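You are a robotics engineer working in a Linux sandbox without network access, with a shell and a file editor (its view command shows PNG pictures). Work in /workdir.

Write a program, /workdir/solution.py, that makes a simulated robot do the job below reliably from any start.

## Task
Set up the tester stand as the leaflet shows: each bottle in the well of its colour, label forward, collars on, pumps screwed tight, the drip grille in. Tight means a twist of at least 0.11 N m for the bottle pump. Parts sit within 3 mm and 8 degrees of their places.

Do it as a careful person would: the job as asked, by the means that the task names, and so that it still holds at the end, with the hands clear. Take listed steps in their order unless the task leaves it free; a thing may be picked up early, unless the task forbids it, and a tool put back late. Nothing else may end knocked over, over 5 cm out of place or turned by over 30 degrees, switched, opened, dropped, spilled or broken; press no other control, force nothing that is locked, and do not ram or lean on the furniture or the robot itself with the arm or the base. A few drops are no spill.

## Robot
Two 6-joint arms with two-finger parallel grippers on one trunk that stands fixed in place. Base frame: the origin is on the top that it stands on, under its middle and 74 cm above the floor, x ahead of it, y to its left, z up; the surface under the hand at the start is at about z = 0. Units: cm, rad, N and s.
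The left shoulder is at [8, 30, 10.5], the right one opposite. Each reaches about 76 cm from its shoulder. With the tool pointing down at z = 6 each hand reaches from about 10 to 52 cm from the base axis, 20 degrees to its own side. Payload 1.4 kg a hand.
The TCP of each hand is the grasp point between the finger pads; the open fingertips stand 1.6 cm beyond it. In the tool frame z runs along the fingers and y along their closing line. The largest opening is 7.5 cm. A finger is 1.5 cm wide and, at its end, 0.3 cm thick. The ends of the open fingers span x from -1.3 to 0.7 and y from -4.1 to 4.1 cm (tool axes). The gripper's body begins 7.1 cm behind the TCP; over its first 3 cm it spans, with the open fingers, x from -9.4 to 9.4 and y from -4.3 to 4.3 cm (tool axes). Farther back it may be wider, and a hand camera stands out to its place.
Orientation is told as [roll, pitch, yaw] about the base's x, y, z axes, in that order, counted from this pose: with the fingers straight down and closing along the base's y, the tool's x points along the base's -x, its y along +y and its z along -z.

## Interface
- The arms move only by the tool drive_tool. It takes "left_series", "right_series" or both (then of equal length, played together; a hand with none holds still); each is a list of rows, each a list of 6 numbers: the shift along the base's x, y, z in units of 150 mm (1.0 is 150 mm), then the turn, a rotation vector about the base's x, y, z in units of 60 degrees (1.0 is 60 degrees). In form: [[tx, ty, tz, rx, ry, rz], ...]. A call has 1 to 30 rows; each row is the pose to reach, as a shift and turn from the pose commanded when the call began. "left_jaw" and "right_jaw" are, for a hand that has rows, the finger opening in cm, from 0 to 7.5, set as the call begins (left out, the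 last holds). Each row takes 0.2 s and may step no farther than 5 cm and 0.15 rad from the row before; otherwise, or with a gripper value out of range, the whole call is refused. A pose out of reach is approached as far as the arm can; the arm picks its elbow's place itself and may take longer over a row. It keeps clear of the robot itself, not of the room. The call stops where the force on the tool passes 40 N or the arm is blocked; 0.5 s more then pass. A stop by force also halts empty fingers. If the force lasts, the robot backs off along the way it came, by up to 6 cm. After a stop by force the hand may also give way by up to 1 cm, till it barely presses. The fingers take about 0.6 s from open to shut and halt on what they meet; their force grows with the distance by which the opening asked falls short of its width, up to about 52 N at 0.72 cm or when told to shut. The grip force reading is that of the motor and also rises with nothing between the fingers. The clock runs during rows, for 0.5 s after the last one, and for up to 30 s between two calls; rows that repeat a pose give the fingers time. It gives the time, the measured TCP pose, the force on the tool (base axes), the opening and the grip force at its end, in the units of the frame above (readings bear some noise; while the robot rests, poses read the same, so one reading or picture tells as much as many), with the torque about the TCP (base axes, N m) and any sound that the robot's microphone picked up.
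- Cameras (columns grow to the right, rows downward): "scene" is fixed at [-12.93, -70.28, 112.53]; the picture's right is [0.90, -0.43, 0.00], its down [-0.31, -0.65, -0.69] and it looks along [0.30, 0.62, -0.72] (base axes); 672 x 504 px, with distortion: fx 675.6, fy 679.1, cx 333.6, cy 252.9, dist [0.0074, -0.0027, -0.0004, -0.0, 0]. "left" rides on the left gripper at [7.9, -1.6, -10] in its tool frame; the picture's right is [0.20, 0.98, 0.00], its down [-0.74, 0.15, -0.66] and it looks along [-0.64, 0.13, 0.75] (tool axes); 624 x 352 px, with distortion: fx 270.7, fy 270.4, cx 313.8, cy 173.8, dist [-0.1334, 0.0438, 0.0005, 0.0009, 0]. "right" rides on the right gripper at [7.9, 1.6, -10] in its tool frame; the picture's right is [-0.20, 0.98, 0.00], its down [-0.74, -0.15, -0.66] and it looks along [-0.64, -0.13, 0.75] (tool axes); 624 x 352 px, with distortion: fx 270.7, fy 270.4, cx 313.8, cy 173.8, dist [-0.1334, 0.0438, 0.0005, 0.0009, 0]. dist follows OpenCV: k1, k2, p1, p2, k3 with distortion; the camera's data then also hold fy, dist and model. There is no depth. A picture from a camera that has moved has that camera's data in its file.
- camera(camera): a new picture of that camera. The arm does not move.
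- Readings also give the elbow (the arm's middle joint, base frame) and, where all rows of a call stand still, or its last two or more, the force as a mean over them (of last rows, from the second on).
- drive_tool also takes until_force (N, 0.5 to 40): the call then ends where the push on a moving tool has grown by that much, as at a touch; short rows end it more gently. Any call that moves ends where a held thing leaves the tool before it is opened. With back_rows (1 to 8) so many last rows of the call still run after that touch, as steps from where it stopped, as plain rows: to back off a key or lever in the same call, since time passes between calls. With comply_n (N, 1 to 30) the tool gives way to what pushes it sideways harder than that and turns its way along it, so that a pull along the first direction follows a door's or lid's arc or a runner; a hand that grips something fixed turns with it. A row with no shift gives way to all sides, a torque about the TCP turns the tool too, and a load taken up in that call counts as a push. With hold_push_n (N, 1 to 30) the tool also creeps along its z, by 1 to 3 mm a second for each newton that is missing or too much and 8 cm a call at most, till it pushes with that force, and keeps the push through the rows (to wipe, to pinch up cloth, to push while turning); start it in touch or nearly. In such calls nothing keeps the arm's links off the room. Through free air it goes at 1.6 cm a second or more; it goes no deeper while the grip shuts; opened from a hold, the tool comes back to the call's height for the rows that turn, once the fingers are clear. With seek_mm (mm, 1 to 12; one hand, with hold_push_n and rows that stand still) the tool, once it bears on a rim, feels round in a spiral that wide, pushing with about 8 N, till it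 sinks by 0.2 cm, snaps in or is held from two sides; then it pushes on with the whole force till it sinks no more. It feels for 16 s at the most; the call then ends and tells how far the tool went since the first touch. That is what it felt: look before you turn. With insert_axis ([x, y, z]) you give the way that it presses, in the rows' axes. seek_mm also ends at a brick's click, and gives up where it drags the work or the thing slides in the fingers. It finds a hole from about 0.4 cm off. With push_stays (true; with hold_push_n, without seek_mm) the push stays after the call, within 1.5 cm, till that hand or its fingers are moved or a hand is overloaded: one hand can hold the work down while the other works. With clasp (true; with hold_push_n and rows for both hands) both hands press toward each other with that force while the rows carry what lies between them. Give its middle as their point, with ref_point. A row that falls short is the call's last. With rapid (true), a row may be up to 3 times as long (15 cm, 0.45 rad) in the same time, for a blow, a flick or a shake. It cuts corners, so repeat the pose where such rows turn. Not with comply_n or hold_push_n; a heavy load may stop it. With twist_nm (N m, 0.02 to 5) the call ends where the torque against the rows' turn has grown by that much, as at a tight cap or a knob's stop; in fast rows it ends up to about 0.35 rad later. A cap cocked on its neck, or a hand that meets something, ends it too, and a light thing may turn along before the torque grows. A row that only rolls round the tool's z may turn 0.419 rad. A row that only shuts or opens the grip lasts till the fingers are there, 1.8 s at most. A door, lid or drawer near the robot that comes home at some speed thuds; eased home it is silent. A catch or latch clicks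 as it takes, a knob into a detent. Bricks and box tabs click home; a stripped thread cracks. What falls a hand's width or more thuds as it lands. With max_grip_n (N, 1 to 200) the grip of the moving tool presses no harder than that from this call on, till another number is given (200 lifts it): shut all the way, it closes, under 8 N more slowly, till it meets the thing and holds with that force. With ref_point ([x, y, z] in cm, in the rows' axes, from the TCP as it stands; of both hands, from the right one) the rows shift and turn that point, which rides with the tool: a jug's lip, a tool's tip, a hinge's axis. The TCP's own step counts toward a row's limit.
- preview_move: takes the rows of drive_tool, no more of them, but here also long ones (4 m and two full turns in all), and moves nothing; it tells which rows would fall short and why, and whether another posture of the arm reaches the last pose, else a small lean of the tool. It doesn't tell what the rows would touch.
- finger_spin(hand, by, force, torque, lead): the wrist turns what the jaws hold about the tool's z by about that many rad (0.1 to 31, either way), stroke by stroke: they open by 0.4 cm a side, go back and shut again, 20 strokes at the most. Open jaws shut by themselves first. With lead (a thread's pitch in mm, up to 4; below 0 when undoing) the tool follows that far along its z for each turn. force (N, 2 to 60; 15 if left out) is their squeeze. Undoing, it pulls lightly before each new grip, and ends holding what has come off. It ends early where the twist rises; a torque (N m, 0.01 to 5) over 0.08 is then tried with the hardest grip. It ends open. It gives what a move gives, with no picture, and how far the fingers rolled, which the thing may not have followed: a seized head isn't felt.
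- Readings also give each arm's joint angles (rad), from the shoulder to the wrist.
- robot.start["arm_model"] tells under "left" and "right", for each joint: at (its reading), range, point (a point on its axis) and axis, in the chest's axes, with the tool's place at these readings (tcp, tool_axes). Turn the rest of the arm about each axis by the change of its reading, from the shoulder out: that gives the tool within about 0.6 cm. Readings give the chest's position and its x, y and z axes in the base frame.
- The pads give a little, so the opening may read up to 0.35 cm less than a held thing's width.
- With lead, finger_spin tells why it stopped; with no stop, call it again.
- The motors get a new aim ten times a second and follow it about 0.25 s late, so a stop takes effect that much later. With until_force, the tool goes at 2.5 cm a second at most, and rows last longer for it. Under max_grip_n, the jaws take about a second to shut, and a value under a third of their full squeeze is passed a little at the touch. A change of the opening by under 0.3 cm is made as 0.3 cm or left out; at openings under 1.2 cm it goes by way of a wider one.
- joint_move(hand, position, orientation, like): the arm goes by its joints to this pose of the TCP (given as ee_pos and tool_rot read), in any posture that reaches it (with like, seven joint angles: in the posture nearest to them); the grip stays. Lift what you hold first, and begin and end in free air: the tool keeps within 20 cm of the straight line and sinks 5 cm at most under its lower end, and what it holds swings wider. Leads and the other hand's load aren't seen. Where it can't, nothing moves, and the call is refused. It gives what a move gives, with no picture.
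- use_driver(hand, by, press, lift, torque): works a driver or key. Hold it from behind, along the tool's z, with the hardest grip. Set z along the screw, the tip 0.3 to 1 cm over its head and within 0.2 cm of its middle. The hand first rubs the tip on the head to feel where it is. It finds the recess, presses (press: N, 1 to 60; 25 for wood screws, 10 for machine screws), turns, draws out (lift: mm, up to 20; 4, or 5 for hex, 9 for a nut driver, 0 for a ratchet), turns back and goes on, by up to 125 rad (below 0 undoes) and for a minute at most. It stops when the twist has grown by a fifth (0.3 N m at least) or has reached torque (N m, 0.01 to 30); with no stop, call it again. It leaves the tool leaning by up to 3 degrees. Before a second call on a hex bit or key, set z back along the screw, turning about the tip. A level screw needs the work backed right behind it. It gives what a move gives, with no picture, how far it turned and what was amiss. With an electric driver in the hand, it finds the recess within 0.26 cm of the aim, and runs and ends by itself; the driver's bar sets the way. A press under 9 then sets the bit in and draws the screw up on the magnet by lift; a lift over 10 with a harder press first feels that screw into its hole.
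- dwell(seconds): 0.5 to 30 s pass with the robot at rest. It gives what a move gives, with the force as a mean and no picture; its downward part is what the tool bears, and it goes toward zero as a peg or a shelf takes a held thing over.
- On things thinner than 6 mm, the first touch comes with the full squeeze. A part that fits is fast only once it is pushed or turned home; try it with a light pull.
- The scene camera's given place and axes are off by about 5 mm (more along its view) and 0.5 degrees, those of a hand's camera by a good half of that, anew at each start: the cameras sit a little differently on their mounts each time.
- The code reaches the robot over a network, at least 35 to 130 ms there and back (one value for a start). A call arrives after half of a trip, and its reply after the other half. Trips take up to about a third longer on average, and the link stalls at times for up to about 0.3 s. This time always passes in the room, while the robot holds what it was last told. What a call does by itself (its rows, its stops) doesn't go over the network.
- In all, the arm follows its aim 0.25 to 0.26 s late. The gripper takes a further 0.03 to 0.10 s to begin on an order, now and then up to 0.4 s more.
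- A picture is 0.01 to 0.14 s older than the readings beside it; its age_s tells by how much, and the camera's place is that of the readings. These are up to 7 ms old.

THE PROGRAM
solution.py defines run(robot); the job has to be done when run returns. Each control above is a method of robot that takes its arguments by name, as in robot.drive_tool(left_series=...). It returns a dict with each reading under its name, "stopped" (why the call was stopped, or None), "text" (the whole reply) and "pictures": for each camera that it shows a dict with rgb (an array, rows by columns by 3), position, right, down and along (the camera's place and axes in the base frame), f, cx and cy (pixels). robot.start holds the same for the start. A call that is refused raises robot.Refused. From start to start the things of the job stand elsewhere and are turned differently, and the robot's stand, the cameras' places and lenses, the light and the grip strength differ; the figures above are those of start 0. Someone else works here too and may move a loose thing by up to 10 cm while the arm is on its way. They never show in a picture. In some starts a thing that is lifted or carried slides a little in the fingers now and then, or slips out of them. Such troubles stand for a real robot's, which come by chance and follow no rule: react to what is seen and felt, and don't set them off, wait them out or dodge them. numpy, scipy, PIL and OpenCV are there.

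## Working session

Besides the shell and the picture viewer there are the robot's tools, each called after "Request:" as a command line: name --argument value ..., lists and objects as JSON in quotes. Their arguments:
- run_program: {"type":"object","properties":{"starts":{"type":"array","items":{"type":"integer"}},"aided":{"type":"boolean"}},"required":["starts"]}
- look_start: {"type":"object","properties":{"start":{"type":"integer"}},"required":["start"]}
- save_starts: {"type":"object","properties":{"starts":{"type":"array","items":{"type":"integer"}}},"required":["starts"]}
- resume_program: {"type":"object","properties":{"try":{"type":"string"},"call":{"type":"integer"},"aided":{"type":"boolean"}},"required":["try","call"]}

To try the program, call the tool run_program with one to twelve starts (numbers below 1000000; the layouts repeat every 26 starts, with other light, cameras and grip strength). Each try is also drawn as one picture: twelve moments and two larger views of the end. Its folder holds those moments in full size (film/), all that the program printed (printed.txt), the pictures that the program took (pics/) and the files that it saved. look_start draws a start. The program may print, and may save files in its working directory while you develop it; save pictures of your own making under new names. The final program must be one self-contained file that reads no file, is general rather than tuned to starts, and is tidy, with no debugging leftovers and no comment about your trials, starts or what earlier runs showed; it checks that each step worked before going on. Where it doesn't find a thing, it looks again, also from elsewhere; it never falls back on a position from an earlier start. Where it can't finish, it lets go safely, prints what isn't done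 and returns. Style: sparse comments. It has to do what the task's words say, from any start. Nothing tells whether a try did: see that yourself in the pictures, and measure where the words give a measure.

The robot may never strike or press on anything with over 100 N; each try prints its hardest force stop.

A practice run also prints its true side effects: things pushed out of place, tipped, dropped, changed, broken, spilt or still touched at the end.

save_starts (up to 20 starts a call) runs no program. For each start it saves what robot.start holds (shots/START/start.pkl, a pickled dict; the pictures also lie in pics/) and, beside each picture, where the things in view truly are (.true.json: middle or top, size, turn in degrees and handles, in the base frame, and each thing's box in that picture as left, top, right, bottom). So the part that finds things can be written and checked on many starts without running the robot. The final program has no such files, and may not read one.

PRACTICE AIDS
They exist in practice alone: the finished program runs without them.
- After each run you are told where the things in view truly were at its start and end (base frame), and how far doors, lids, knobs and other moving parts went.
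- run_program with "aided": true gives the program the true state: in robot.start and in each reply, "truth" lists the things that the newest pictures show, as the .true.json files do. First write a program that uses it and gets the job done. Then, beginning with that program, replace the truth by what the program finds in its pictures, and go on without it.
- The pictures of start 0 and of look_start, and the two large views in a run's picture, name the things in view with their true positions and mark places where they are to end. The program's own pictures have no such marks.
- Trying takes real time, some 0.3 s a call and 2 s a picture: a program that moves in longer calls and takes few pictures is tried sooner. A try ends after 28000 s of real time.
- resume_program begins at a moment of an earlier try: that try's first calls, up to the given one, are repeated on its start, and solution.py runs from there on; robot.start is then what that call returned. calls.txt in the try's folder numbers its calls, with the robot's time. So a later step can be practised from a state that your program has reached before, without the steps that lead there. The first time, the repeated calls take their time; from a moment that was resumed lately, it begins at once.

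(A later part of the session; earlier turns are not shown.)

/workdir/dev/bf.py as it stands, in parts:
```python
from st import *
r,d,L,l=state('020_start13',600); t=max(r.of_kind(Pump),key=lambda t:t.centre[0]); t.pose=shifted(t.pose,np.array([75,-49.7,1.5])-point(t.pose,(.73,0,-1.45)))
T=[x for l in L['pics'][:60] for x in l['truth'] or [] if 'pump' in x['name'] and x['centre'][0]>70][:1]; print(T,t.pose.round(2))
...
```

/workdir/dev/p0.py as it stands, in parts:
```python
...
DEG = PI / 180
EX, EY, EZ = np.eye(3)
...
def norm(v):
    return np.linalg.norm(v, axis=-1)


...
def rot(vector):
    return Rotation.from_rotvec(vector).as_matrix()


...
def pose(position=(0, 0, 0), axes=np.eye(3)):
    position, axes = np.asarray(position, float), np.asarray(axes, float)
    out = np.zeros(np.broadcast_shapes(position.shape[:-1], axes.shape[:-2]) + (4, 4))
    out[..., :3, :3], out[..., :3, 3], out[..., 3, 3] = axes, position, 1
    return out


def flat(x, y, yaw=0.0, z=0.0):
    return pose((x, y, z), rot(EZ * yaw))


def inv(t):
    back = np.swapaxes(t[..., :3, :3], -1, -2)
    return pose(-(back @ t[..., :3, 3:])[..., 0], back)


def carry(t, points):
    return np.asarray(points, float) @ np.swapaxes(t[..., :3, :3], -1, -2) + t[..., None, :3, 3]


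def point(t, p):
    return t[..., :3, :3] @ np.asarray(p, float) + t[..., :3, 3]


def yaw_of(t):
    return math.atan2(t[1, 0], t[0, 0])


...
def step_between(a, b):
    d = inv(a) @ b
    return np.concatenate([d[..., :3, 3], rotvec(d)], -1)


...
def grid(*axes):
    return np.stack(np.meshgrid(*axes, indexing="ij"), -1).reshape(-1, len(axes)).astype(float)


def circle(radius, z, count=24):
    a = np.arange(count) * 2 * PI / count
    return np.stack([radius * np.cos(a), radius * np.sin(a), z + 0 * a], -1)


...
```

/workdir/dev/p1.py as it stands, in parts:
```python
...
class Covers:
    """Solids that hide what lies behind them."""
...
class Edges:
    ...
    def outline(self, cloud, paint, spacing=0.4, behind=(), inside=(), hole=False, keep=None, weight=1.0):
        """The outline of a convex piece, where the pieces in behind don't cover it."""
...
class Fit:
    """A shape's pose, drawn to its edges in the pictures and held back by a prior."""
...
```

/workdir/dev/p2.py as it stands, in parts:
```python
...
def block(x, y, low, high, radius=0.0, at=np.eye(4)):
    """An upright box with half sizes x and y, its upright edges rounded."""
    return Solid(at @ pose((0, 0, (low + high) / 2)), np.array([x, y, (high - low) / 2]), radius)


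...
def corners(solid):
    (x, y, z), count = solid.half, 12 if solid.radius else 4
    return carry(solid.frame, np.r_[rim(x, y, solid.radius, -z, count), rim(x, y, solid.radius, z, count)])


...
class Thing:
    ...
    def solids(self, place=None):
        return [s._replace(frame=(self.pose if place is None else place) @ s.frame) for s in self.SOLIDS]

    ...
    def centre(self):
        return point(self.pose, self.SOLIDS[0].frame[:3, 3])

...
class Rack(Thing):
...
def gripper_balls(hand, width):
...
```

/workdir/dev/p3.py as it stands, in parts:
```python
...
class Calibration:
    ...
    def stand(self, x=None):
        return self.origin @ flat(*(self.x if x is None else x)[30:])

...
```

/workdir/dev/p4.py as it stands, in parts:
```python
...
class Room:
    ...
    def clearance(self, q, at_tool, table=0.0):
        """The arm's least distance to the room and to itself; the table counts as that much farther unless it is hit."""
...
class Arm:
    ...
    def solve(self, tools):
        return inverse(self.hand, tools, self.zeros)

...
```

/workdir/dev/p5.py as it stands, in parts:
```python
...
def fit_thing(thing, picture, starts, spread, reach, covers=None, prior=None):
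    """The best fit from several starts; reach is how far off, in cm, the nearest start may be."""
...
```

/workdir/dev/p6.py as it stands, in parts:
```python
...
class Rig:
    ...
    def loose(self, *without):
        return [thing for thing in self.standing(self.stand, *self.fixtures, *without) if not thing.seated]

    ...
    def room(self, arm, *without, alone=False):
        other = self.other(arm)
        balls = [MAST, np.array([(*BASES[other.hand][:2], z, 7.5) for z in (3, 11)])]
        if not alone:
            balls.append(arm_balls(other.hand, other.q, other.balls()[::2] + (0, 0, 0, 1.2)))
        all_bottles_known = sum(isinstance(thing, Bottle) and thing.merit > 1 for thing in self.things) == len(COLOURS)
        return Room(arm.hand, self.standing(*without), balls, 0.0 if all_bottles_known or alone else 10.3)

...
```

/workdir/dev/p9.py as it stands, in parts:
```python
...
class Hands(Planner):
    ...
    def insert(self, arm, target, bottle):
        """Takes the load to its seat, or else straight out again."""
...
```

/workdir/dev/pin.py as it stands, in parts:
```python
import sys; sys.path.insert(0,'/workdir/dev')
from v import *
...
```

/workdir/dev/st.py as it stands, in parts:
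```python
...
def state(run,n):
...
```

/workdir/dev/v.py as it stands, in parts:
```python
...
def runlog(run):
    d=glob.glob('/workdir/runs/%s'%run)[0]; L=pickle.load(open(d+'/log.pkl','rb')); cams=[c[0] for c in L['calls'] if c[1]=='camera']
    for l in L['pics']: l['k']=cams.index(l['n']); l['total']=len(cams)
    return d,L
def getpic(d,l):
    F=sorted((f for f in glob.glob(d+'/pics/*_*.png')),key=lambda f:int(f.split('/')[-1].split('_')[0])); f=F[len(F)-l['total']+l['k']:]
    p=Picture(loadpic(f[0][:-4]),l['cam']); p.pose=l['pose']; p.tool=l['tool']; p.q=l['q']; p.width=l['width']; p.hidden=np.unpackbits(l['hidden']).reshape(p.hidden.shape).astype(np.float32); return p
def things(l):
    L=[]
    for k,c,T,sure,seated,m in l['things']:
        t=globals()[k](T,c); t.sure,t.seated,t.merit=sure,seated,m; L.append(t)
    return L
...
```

View /tmp/a.png

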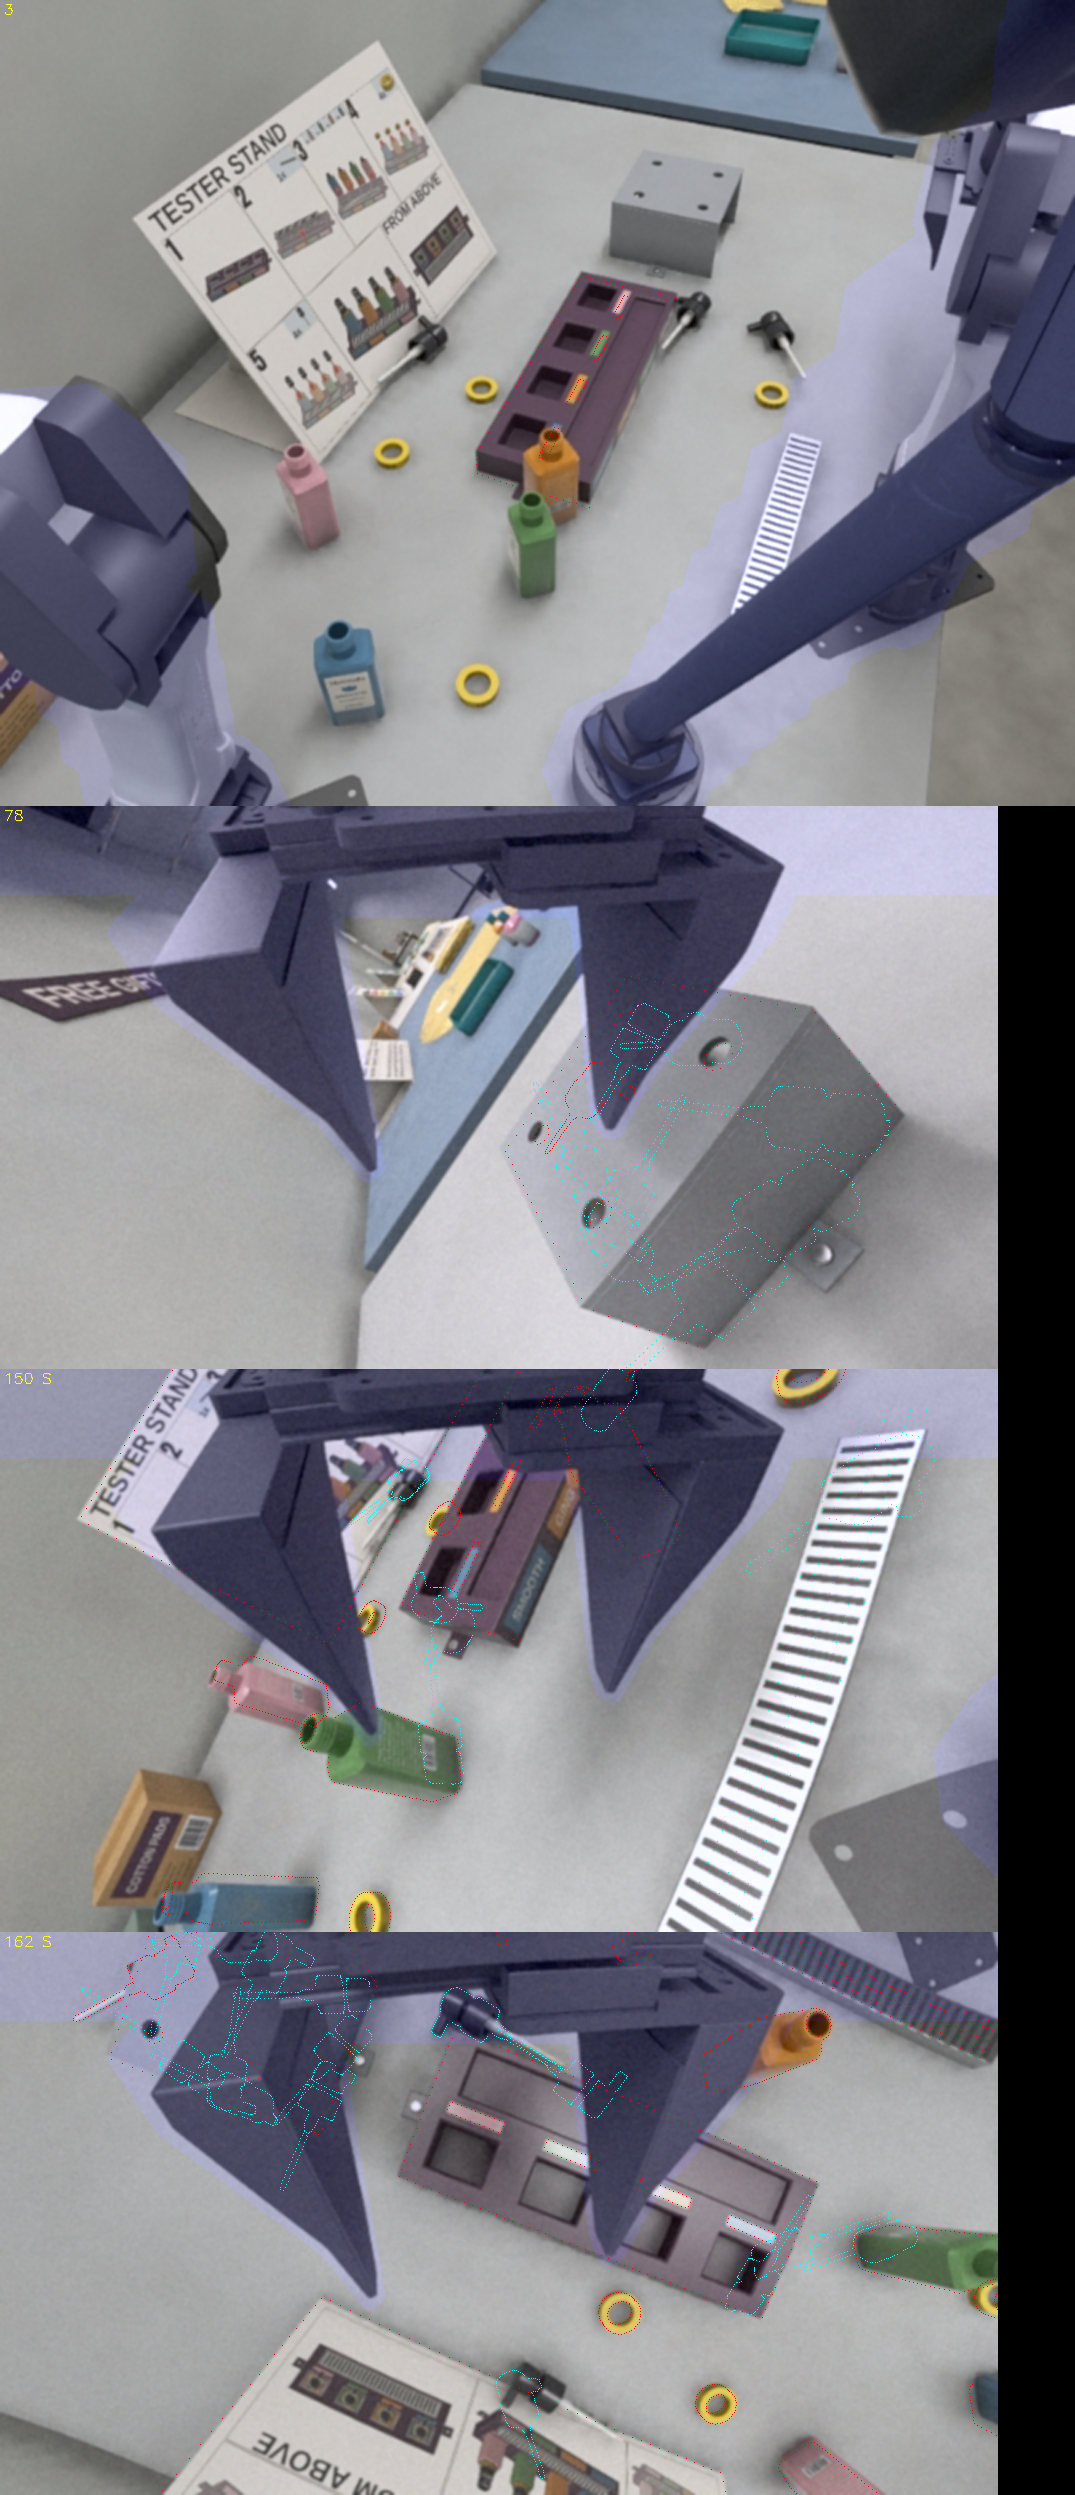

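```bash
cd /workdir/dev; cat > /tmp/g2.py <<'E'
import sys; sys.path.insert(0,'/workdir/dev')
from st import *
r,d,L,l=state('020_start13',750)
rng=np.random.default_rng(0)
t=[t for t in r.loose() if isinstance(t,Pump) and norm(t.centre[:2]-(72,-51))<5][0]
print(t.pose.round(2)); print([x for p in L['pics'] for x in (p['truth'] or []) if 'pump' in x['name'] and x['centre'][0]>70][:1])
print('rack',(inv(r.stand.pose)@r.fixtures[1].pose)[:3,3])
a=r.arms['right']; room=r.room(a,t,alone=True)
for name,z,op,pad in (('cap',(.5,1.3),4.1,.72),('head',(2.8,3.7),3.7,1.0),('tube',(-6.6,-2),1.8,1.1),('tip',(0,4.2),0.0,1.5)):
    def score(s,R,dz):
        P=carry(t.pose,np.outer(s,EZ))+np.outer(dz,EZ); T=pose(P-R@(0.05,0,pad),R); q,m=a.solve(T); G=np.full(len(s),-9.)
        ok=(m>0.01)&((np.abs(R[:,:,1]@t.pose[:3,2])<.6)|(name=='tip'))
        G[ok]=room.clearance(q[ok],gripper_balls('right',op),.5); return G,m,q
    N=150000; s=rng.uniform(*z,N); R=Rotation.random(N,random_state=1).as_matrix(); dz=rng.uniform(0,1.4 if name=='tip' else .4,N)
    for it in range(12):
        G,m,q=score(s,R,dz); k=np.argsort(-G)[:60]
        if it==11: break
        k=np.repeat(k,60); n=rng.normal(size=(len(k),5))*(np.arange(len(k))%60>0)[:,None]*.75**it
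        s=np.clip(s[k]+.4*n[:,0],*z); R=rot(.12*n[:,1:4])@R[k]; dz=np.clip(dz[k]+.2*n[:,4],0,1.4 if name=='tip' else .4)
    for j in k[:60:20]: print(name,'gap %.2f s %.1f dz %.1f margin %.2f'%(G[j],s[j],dz[j],m[j]),'z',R[j][:,2].round(2),'y',R[j][:,1].round(2),'x',R[j][:,0].round(2),q[j].round(2))
E
python /tmp/g2.py; grep -n "LOWER\|UPPER\|def slack" -A1 p0.py | head -30
```

```text
[[  0.06  -0.05  -1.    72.54]
 [ -0.97  -0.24  -0.05 -51.04]
 [ -0.24   0.97  -0.07   1.63]
 [  0.     0.     0.     1.  ]]
[{'name': 'bottle pump', 'centre': [75.0, -49.7, 1.5], 'size': [3.1, 4.6, 11.4], 'yaw': -96.0, 'tilt': 93, 'foot_top_z': [-0.9, 3.8]}]
rack [30.461 -1.807  0.   ]
cap gap -0.40 s 0.5 dz 0.4 margin 0.06 z [ 0.83  0.14 -0.54] y [ 0.56 -0.25  0.79] x [0.02 0.96 0.29] [-0.49  1.34  0.53  0.38  0.55  1.52]
cap gap -0.41 s 0.5 dz 0.4 margin 0.06 z [ 0.83  0.15 -0.54] y [ 0.56 -0.25  0.79] x [0.02 0.96 0.29] [-0.5   1.34  0.53  0.38  0.55  1.51]
cap gap -0.41 s 0.5 dz 0.4 margin 0.07 z [ 0.83  0.14 -0.54] y [ 0.56 -0.25  0.79] x [0.02 0.96 0.28] [-0.49  1.33  0.55  0.37  0.54  1.51]
head gap -0.12 s 3.7 dz 0.4 margin 0.01 z [ 0.83  0.37 -0.42] y [-0.02  0.77  0.64] x [-0.56  0.52 -0.65] [-0.53  1.39  0.36  0.49  0.83  0.24]
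head gap -0.12 s 3.7 dz 0.4 margin 0.03 z [ 0.83  0.37 -0.42] y [-0.02  0.77  0.64] x [-0.56  0.52 -0.65] [-0.53  1.37  0.41  0.46  0.83  0.25]
head gap -0.13 s 3.7 dz 0.4 margin 0.03 z [ 0.83  0.37 -0.42] y [-0.02  0.77  0.64] x [-0.56  0.52 -0.65] [-0.53  1.37  0.41  0.46  0.83  0.25]
tube gap 0.58 s -3.3 dz 0.4 margin 0.01 z [ 0.85  0.01 -0.52] y [ 0.49 -0.37  0.79] x [0.18 0.93 0.32] [-0.44  1.44  0.36  0.37  0.38  1.7 ]
tube gap 0.56 s -3.2 dz 0.4 margin 0.01 z [ 0.85  0.02 -0.52] y [ 0.49 -0.36  0.79] x [0.17 0.93 0.32] [-0.44  1.44  0.36  0.37  0.39  1.7 ]
tube gap 0.56 s -3.3 dz 0.4 margin 0.02 z [ 0.85  0.01 -0.52] y [ 0.49 -0.37  0.79] x [0.18 0.93 0.32] [-0.44  1.43  0.37  0.36  0.38  1.71]
tip gap 2.05 s 4.1 dz 1.4 margin 0.01 z [ 0.84  0.44 -0.33] y [0.16 0.37 0.91] x [-0.52  0.82 -0.24] [-0.59  1.44  0.36  0.39  0.97  0.78]
tip gap 2.04 s 4.1 dz 1.4 margin 0.01 z [ 0.84  0.44 -0.32] y [0.13 0.41 0.9 ] x [-0.53  0.8  -0.29] [-0.58  1.44  0.37  0.37  0.98  0.74]
tip gap 2.04 s 4.1 dz 1.4 margin 0.01 z [ 0.84  0.44 -0.33] y [0.15 0.38 0.91] x [-0.52  0.81 -0.25] [-0.58  1.44  0.35  0.39  0.97  0.76]
123:UPPER_ARM, FOREARM, WRIST = 26.4, (24.5, 6.0), 7.4
124-BASES = {"left": np.array([6.0, 30.0, 10.5]), "right": np.array([6.0, -30.0, 10.5])}
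125:LOWER = np.array([-2.58, -1.536, 0.035, -1.536, -1.536, -2.059])
126:UPPER = np.array([2.58, 2.059, 3.054, 1.536, 1.536, 2.059])
127-
--
150:    for step in (hinge(1, q[1], (2, 0, 0)), hinge(1, q[2] - PI / 2, (0, 0, UPPER_ARM)),
151-                 hinge(1, q[3], (FOREARM[0], 0, FOREARM[1])), hinge(2, q[4], (WRIST, 0, 0)),
--
173:    cosine = (out ** 2 + up ** 2 - UPPER_ARM ** 2 - fore ** 2) / (2 * UPPER_ARM * fore)
174-    bend = np.arccos(np.clip(cosine, -1, 1))
175:    shoulder = np.arctan2(out, up) - np.arctan2(fore * np.sin(bend), UPPER_ARM + fore * np.cos(bend))
176-    elbow = bend + crook
--
181:def slack(q):
182:    return np.minimum(q - LOWER, UPPER - q).min(-1)
183-
```

```bash
cd /workdir/dev; cat > /tmp/k.py <<'E'
import sys; sys.path.insert(0,'/workdir/dev')
from v import *
d,L=runlog(sys.argv[1]); h=sys.argv[2]
for c in L['calls']:
    if int(sys.argv[3])<=c[0]<=int(sys.argv[4]):
        o=c[3]
        if c[1]=='drive_tool': print(c[0],c[2],o['time'],o[h+'_ee_pos'],o[h+'_contact_force'],np.round(o[h+'_joint angles'],2),'aim',c[4][h].round(2),o['stopped'])
        else: print(c[0],c[1])
E
python /tmp/k.py 022_start51 right 344 354; python /tmp/k.py 022_start51 right 630 637;  python /tmp/k.py 022_start42 left 338 345; cat > /tmp/rk.py <<'E'
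import sys; sys.path.insert(0,'/workdir/dev')
from v import *
for d in sorted(glob.glob('/workdir/runs/02[02]_*')):
    d,L=runlog(d.split('/')[-1]); X=[]
    for l in L['pics'][4:]:
        th=things(l)
        if len(th)>3: T=inv(th[0].pose)@th[2].pose; X.append(np.r_[T[:2,3],yaw_of(T)/DEG])
    X=np.array(X); print(d[-11:],np.median(X,0).round(1),X.min(0).round(1),X.max(0).round(1))
E
python /tmp/rk.py
```

```text
344 {} 578.4 [24.51, -17.28, 7.41] [-1.4, -0.5, -2.5] [ 1.   -0.64  0.    2.62  0.66  1.85 -1.27] aim [ 1.01 -0.59  2.72  0.58 -0.28 -1.28] None
345 camera
346 {} 583.8 [33.15, 21.41, 25.12] [0.3, -2.6, -1.2] [ 1.34  0.59  0.    1.23 -0.04  2.75  0.45] aim [ 1.   -0.65  2.6   0.68 -0.29 -1.27] None
347 camera
348 {} 585.2 [32.79, 20.46, 25.1] [0.4, 3.0, 0.7] [ 1.34  0.54  0.    1.31 -0.09  2.76  0.47] aim [ 1.34  0.61  1.23 -0.06 -1.19  0.46] None
349 camera
350 {} 586.5 [32.79, 20.32, 23.6] [0.5, 0.0, 0.2] [ 1.34  0.56  0.    1.33 -0.08  2.76  0.45] aim [ 1.35  0.51  1.33 -0.1  -1.19  0.47] None
351 {} 588.0 [32.86, 20.19, 24.22] [0.3, 0.4, 0.5] [ 1.34  0.55  0.    1.33 -0.09  2.77  0.48] aim [ 1.34  0.58  1.34 -0.06 -1.19  0.45] stopped in row 2 (right hand): the arm was blocked; the commanded pose is now the measured one
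352 {} 589.0 [32.91, 20.34, 25.5] [0.5, 0.4, -0.8] [ 1.34  0.55  0.    1.3  -0.07  2.77  0.48] aim [ 1.34  0.54  1.33 -0.09 -1.2   0.48] None
353 {} 590.1 [32.67, 20.07, 24.92] [0.7, 4.4, 0.4] [ 1.33  0.49  0.    1.41 -0.16  2.67  0.37] aim [ 1.34  0.52  1.28 -0.05 -1.2   0.48] None
354 camera
630 {'left_jaw': 7.5} 1106.4 [26.63, -48.99, 22.84] [0.1, 0.6, 0.5] [-0.75 -0.17  0.    1.59  1.25  1.58  0.09] aim [-0.75 -0.17  1.56  1.26 -0.    0.08] None
631 camera
632 {} 1111.1 [26.63, -48.99, 22.84] [0.3, -0.2, -0.2] [-0.75 -0.17  0.    1.59  1.25  1.58  0.09] aim [-0.75 -0.17  1.56  1.26 -0.    0.08] None
633 {'right_jaw': 7.5} 1114.5 [11.42, -9.85, 20.78] [-1.6, -0.3, 1.3] [ 1.21 -1.09  0.    2.4   0.89  1.7   1.68] aim [-0.75 -0.17  1.56  1.26 -0.    0.08] None
634 camera
635 {'right_jaw': 7.5} 1118.5 [31.8, 4.6, 18.49] [0.8, -0.5, -0.5] [ 0.71 -0.04  0.    2.01  0.18  1.15  0.74] aim [ 1.21 -1.1   2.41  0.87 -0.14  1.69] stopped in row 8 (right hand): the arm was blocked; the commanded pose is now the measured one
636 {} 1122.5 [26.57, -48.6, 22.24] [0.8, 1.0, -2.8] [-0.72 -0.18  0.    1.62  1.24  1.62  0.12] aim [ 0.71 -0.03  2.01  0.18  0.42  0.74] None
637 camera
338 camera
339 {'left_jaw': 4.6} 559.3 [44.99, 4.35, 4.66] [-1.2, 2.4, -0.4] [ 0.77  0.97  0.    0.79  1.48  1.86 -1.33] aim [-0.85  0.31  1.4   1.36  0.3   1.78] None
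340 camera
341 {} 561.1 [45.35, 5.08, 3.72] [2.4, -3.1, -0.1] [ 0.76  0.93  0.    0.91  1.38  1.86 -1.34] aim [-0.76  1.    0.78  1.49  0.28  1.34] None
342 camera
343 {} 563.0 [45.52, 5.55, 1.46] [0.1, -0.8, 1.3] [ 0.75  0.95  0.    0.96  1.32  1.86 -1.35] aim [-0.75  0.9   0.92  1.37  0.3   1.35] stopped in row 3 (left hand): the force on the tool passed its limit at 40 N (the readings are from after the stop); the commanded pose is now the measured one
344 {'left_jaw': 4.6} 572.7 [43.93, 4.09, 5.16] [-1.2, -0.5, 0.5] [0.68 0.76 0.   1.06 1.28 2.04 1.44] aim [-0.75  0.95  0.96  1.33  0.29  1.35] None
345 camera
/020_start0 [31.3 -1.8 -1.9] [31.3 -1.8 -1.9] [32.8 -1.4  1. ]
020_start10 [32.1 -2.  -0.4] [31.6 -2.4 -2.8] [33.5 -0.8  3.1]
020_start12 [32.  -1.2  0.3] [31.5 -1.6 -1.3] [32.7 -0.5  1.7]
020_start13 [31.7 -1.5 -1.2] [30.5 -1.9 -2.8] [32.6 -0.9  1.3]
020_start15 [32.1 -1.6  0.1] [31.9 -1.9 -1.3] [32.8 -1.2  2.2]
020_start16 [32.1 -1.3  0.3] [31.7 -1.9 -0.7] [32.7 -0.7  3.9]
020_start17 [32.5 -1.6 -0.2] [32.  -1.8 -0.2] [32.6 -1.3  0.3]
020_start18 [32.  -1.5  0.7] [31.8 -1.9 -0.7] [32.7 -1.1  2.4]
020_start19 [32.5 -1.   0.6] [32.  -1.8 -0.1] [32.5 -1.   0.7]
/020_start3 [31.9 -1.7 -0.6] [31.2 -2.3 -4.5] [32.7 -1.1  1. ]
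/020_start5 [32.3 -1.6  0.1] [31.2 -1.9 -0.8] [32.8 -1.1  1.1]
/020_start8 [32.2 -1.6 -0.2] [32.  -1.6 -0.2] [32.4 -1.4  0. ]
022_start29 [32.1 -1.5 -0.2] [31.2 -2.  -3.1] [32.7 -1.2  1.1]
022_start31 [31.8 -1.5 -0.2] [31.4 -2.  -1.9] [32.5 -1.2  0.2]
022_start34 [32.4 -1.5 -0.1] [32.  -2.4 -1.5] [32.6 -1.3  0. ]
022_start38 [32.4 -1.4  0.1] [31.9 -2.1 -1.4] [32.9 -0.9  0.6]
022_start41 [32.4 -1.7  0.1] [32.  -1.7 -1.3] [33.1 -0.8  0.1]
022_start42 [32.2 -1.6  0.1] [31.7 -1.7 -3. ] [32.6 -0.6  1.6]
022_start46 [31.9 -1.5  0.1] [31.2 -1.8 -0.3] [32.5 -1.3  2.8]
022_start47 [31.9 -1.4 -0.2] [31.3 -1.8 -3.2] [32.5 -1.3  0.7]
022_start48 [32.1 -1.8 -0.7] [32.1 -2.  -2.4] [33.2 -1.1  0.4]
022_start49 [32.5 -1.6  0.3] [31.6 -2.  -3.4] [32.7 -1.3  0.3]
022_start50 [31.9 -1.4  0.3] [31.7 -2.  -0.6] [32.7 -0.9  2. ]
022_start51 [32.4 -1.5  0.1] [31.8 -2.2 -3.1] [32.7 -0.9  1.1]
```

```bash
cd /workdir/dev; grep -B6 -A8 "#343" ../runs/022_start42/out.txt | cut -c1-200; python v.py 022_start42 1.3 340 342 345 347; cat > /tmp/c6.py <<'E'
import sys; sys.path.insert(0,'/workdir/dev')
from v import *
X=[]
for d in sorted(glob.glob('/workdir/runs/%s'%sys.argv[1])):
    d,L=runlog(d.split('/')[-1]); n=0
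    for l in L['pics']:
        if l['cam']=='scene' or not l['stand'] or n>5: continue
        th=things(l); st=th[0]; R=st.pose@flat(32.15,-1.55); rack=Rack(R)
        eye=inv(l['pose']); c=point(eye,point(R,(0,0,7.9)))
        if c[2]<5 or abs(c[0]/c[2])>1.0 or abs(c[1]/c[2])>.55 or norm(c)>40 or l['pose'][2,3]<15: continue
        p=getpic(d,l); cov=Covers([s for t in th if t.sure and not isinstance(t,Rack) for s in t.solids()])
        f=fit_thing(rack,p,[R],(.6,.6,.5,.003,.003,.005),.8,cov,R)
        if f.quality>.5 and f.support>25: e=step_between(R,f.pose); X.append(np.r_[e[:3],e[5]/DEG]); n+=1
print(len(X),np.median(X,0).round(2),np.std(X,0).round(2))
E
(python /tmp/c6.py '020_*' > /tmp/o1 & python /tmp/c6.py '022_*' > /tmp/o2; wait; cat /tmp/o1 /tmp/o2)
```

```text
#333   hover (-0.11 -0.02 0.10|-0.1 0.4 -0.0) S err (-0.06 -0.00 0.08|0.1 0.1 -0.2)
#334   sink 1.6 True (0.04 0.01 1.58|0.0 -0.3 0.1) [-0.6, 0.2, 1.0]
#335   sink 0.2 True (0.08 0.04 0.58|-0.0 -0.1 -0.0) [1.0, -1.3, 1.3]
#338   SEAT collar True (0.04 0.05 0.22|2.4 1.7 -1.0)
#338 PICK collar left cost 9.8 lean -20 open 4.6 FINAL [46.  7. -0.] t 551
the left arm was stopped: stopped in row 3 (left hand): the force on the tool passed its limit at 40 N (the readings are from after the stop); the commanded pose is now the measured one
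#343 TROUBLE the left arm was stopped: stopped in row 3 (left hand): the force on the tool passed its limit at 40 N (the re 
#343 PICK collar left cost 11.4 lean 30 open 4.6 FINAL [46.  7.  0.] t 563
#352   held w 3.48 q 0.89 (0.06 -0.01 0.05|-0.2 0.2 -0.2)
#352 PUT collar left cost 0.5 lean 30 open 5.9 FINAL t 580
#362   hover (-0.04 -0.03 -0.11|0.2 0.4 0.0) S err (0.25 -0.19 -0.28|0.1 0.1 0.1)
#363   sink 1.6 True (-0.13 -0.03 1.55|-0.1 0.0 -0.3) [2.3, -2.1, 0.4]
#364   sink 0.2 True (-0.02 -0.02 0.21|0.1 -0.0 -0.0) [0.3, 0.0, 1.6]
#367   SEAT collar True (0.04 0.02 0.02|1.6 -0.5 -1.8)
no collar can be taken
#367 TROUBLE no collar can be taken 
52 [ 0.1  -0.14  0.42  0.06] [0.18 0.2  0.18 0.13]
58 [ 0.17 -0.19  0.4   0.02] [0.45 0.21 0.26 0.14]
```

View /tmp/a.png

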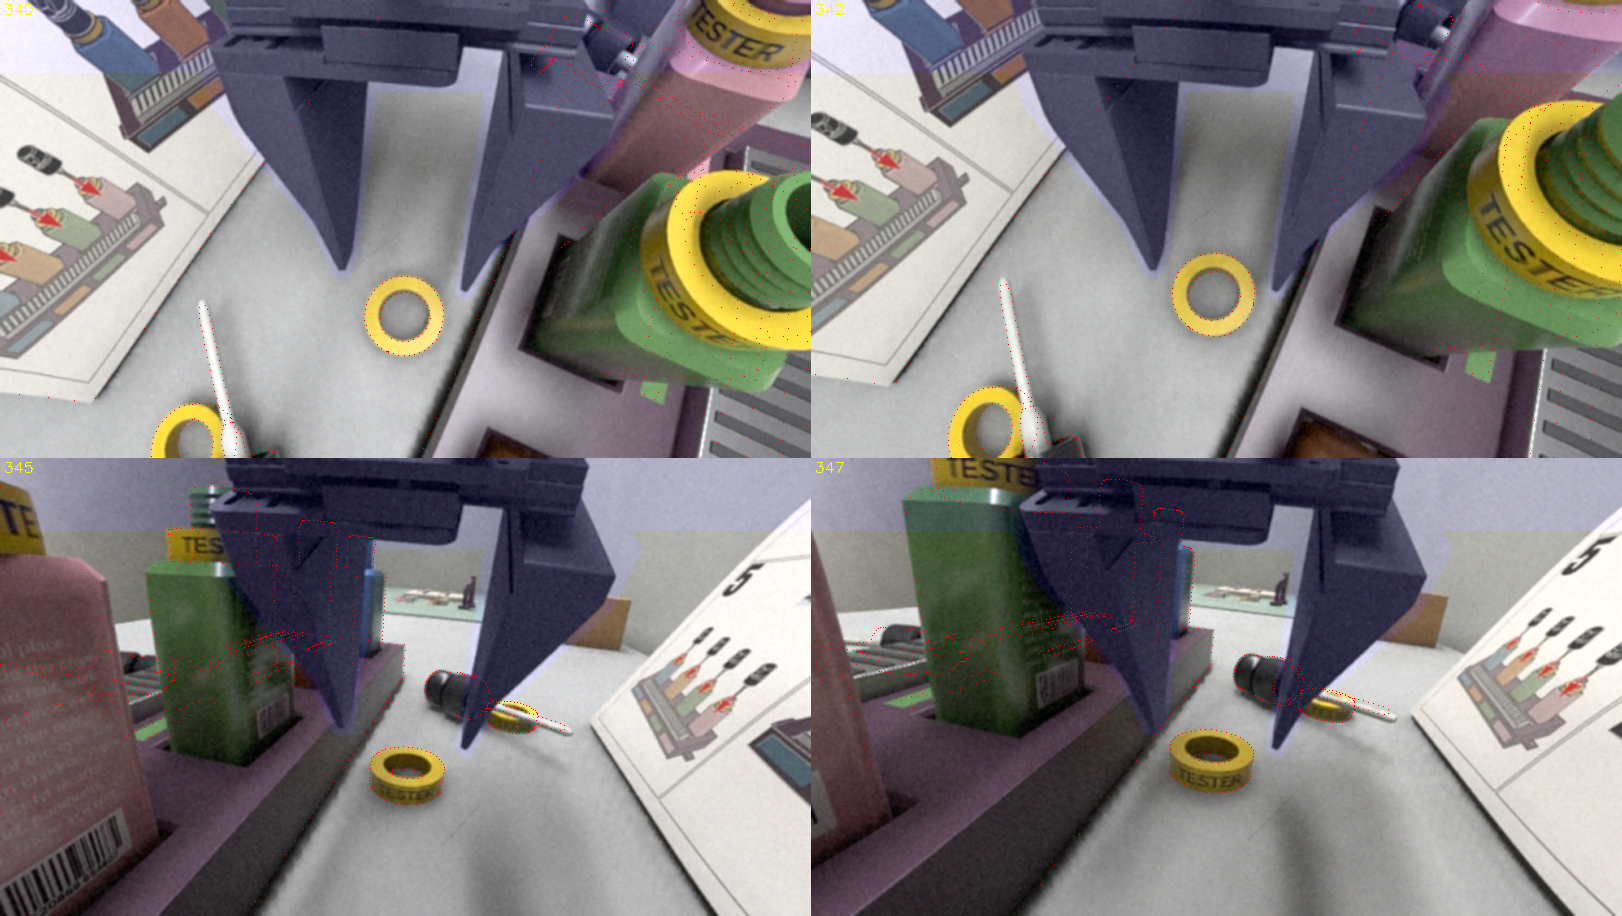

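```bash
cd /workdir/dev; cat > /tmp/c7.py <<'E'
import sys; sys.path.insert(0,'/workdir/dev')
from v import *
P=[]
for d in sorted(glob.glob('/workdir/runs/02[02]_*')):
    d,L=runlog(d.split('/')[-1]); n=0
    for l in L['pics']:
        if l['cam']=='scene' or not l['stand'] or n>1: continue
        th=things(l); st=th[0]; R=st.pose@flat(32.25,-1.7)
        eye=inv(l['pose']); c=point(eye,point(R,(0,0,7.9)))
        if c[2]<5 or abs(c[0]/c[2])>.8 or abs(c[1]/c[2])>.45 or norm(c)>36 or l['pose'][2,3]<17: continue
        P.append((getpic(d,l),R,Covers([s for t in th if t.sure and not isinstance(t,Rack) for s in t.solids()]))); n+=1
print(len(P))
def ev(hx,hy,H,hole):
    def draw(e):
        e.outline(corners(block(hx,hy,0,H)),'shade',.9)
        for h in grid([-hole,hole],[-hole,hole],[0]): e.outline(circle(.68,H,12)+h,'shade',.4,weight=1.5)
    F=[Fit(draw,R,[p],(.25,.25,.08,.002,.002,.003),(5,3,2,2),R,c) for p,R,c in P]
    print(hx,hy,H,hole,'support %.0f strain %.2f'%(sum(f.support for f in F),np.median([f.strain for f in F])),np.median([step_between(R,f.pose)[:3] for f,(p,R,c) in zip(F,P)],0).round(2),flush=True)
for a in [(7.1,7.1,7.9,4.23),(7.1,7.1,8.3,4.23),(7.0,7.0,8.3,4.23),(7.2,7.2,8.3,4.23),(7.2,7.2,8.1,4.3),(7.1,7.1,8.5,4.2),(7.0,7.0,8.5,4.15),(7.1,7.1,8.1,4.23),(7.3,7.3,7.9,4.35),(7.2,7.2,8.3,4.3)]: ev(*a)
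E
python /tmp/c7.py
```

```text
45
7.1 7.1 7.9 4.23 support 1663 strain 2.27 [0.14 0.1  0.13]
7.1 7.1 8.3 4.23 support 2167 strain 1.37 [-0.06  0.05  0.02]
7.0 7.0 8.3 4.23 support 2243 strain 1.96 [-0.22  0.02  0.11]
7.2 7.2 8.3 4.23 support 1958 strain 1.35 [ 0.01  0.1  -0.03]
7.2 7.2 8.1 4.3 support 1974 strain 2.09 [0.2  0.11 0.02]
7.1 7.1 8.5 4.2 support 2166 strain 1.79 [-0.07  0.03 -0.12]
7.0 7.0 8.5 4.15 support 2214 strain 1.59 [-0.23  0.02  0.  ]
7.1 7.1 8.1 4.23 support 1995 strain 1.93 [0.04 0.06 0.12]
7.3 7.3 7.9 4.35 support 1631 strain 2.44 [0.24 0.23 0.01]
7.2 7.2 8.3 4.3 support 2026 strain 1.75 [ 0.05  0.12 -0.06]
```

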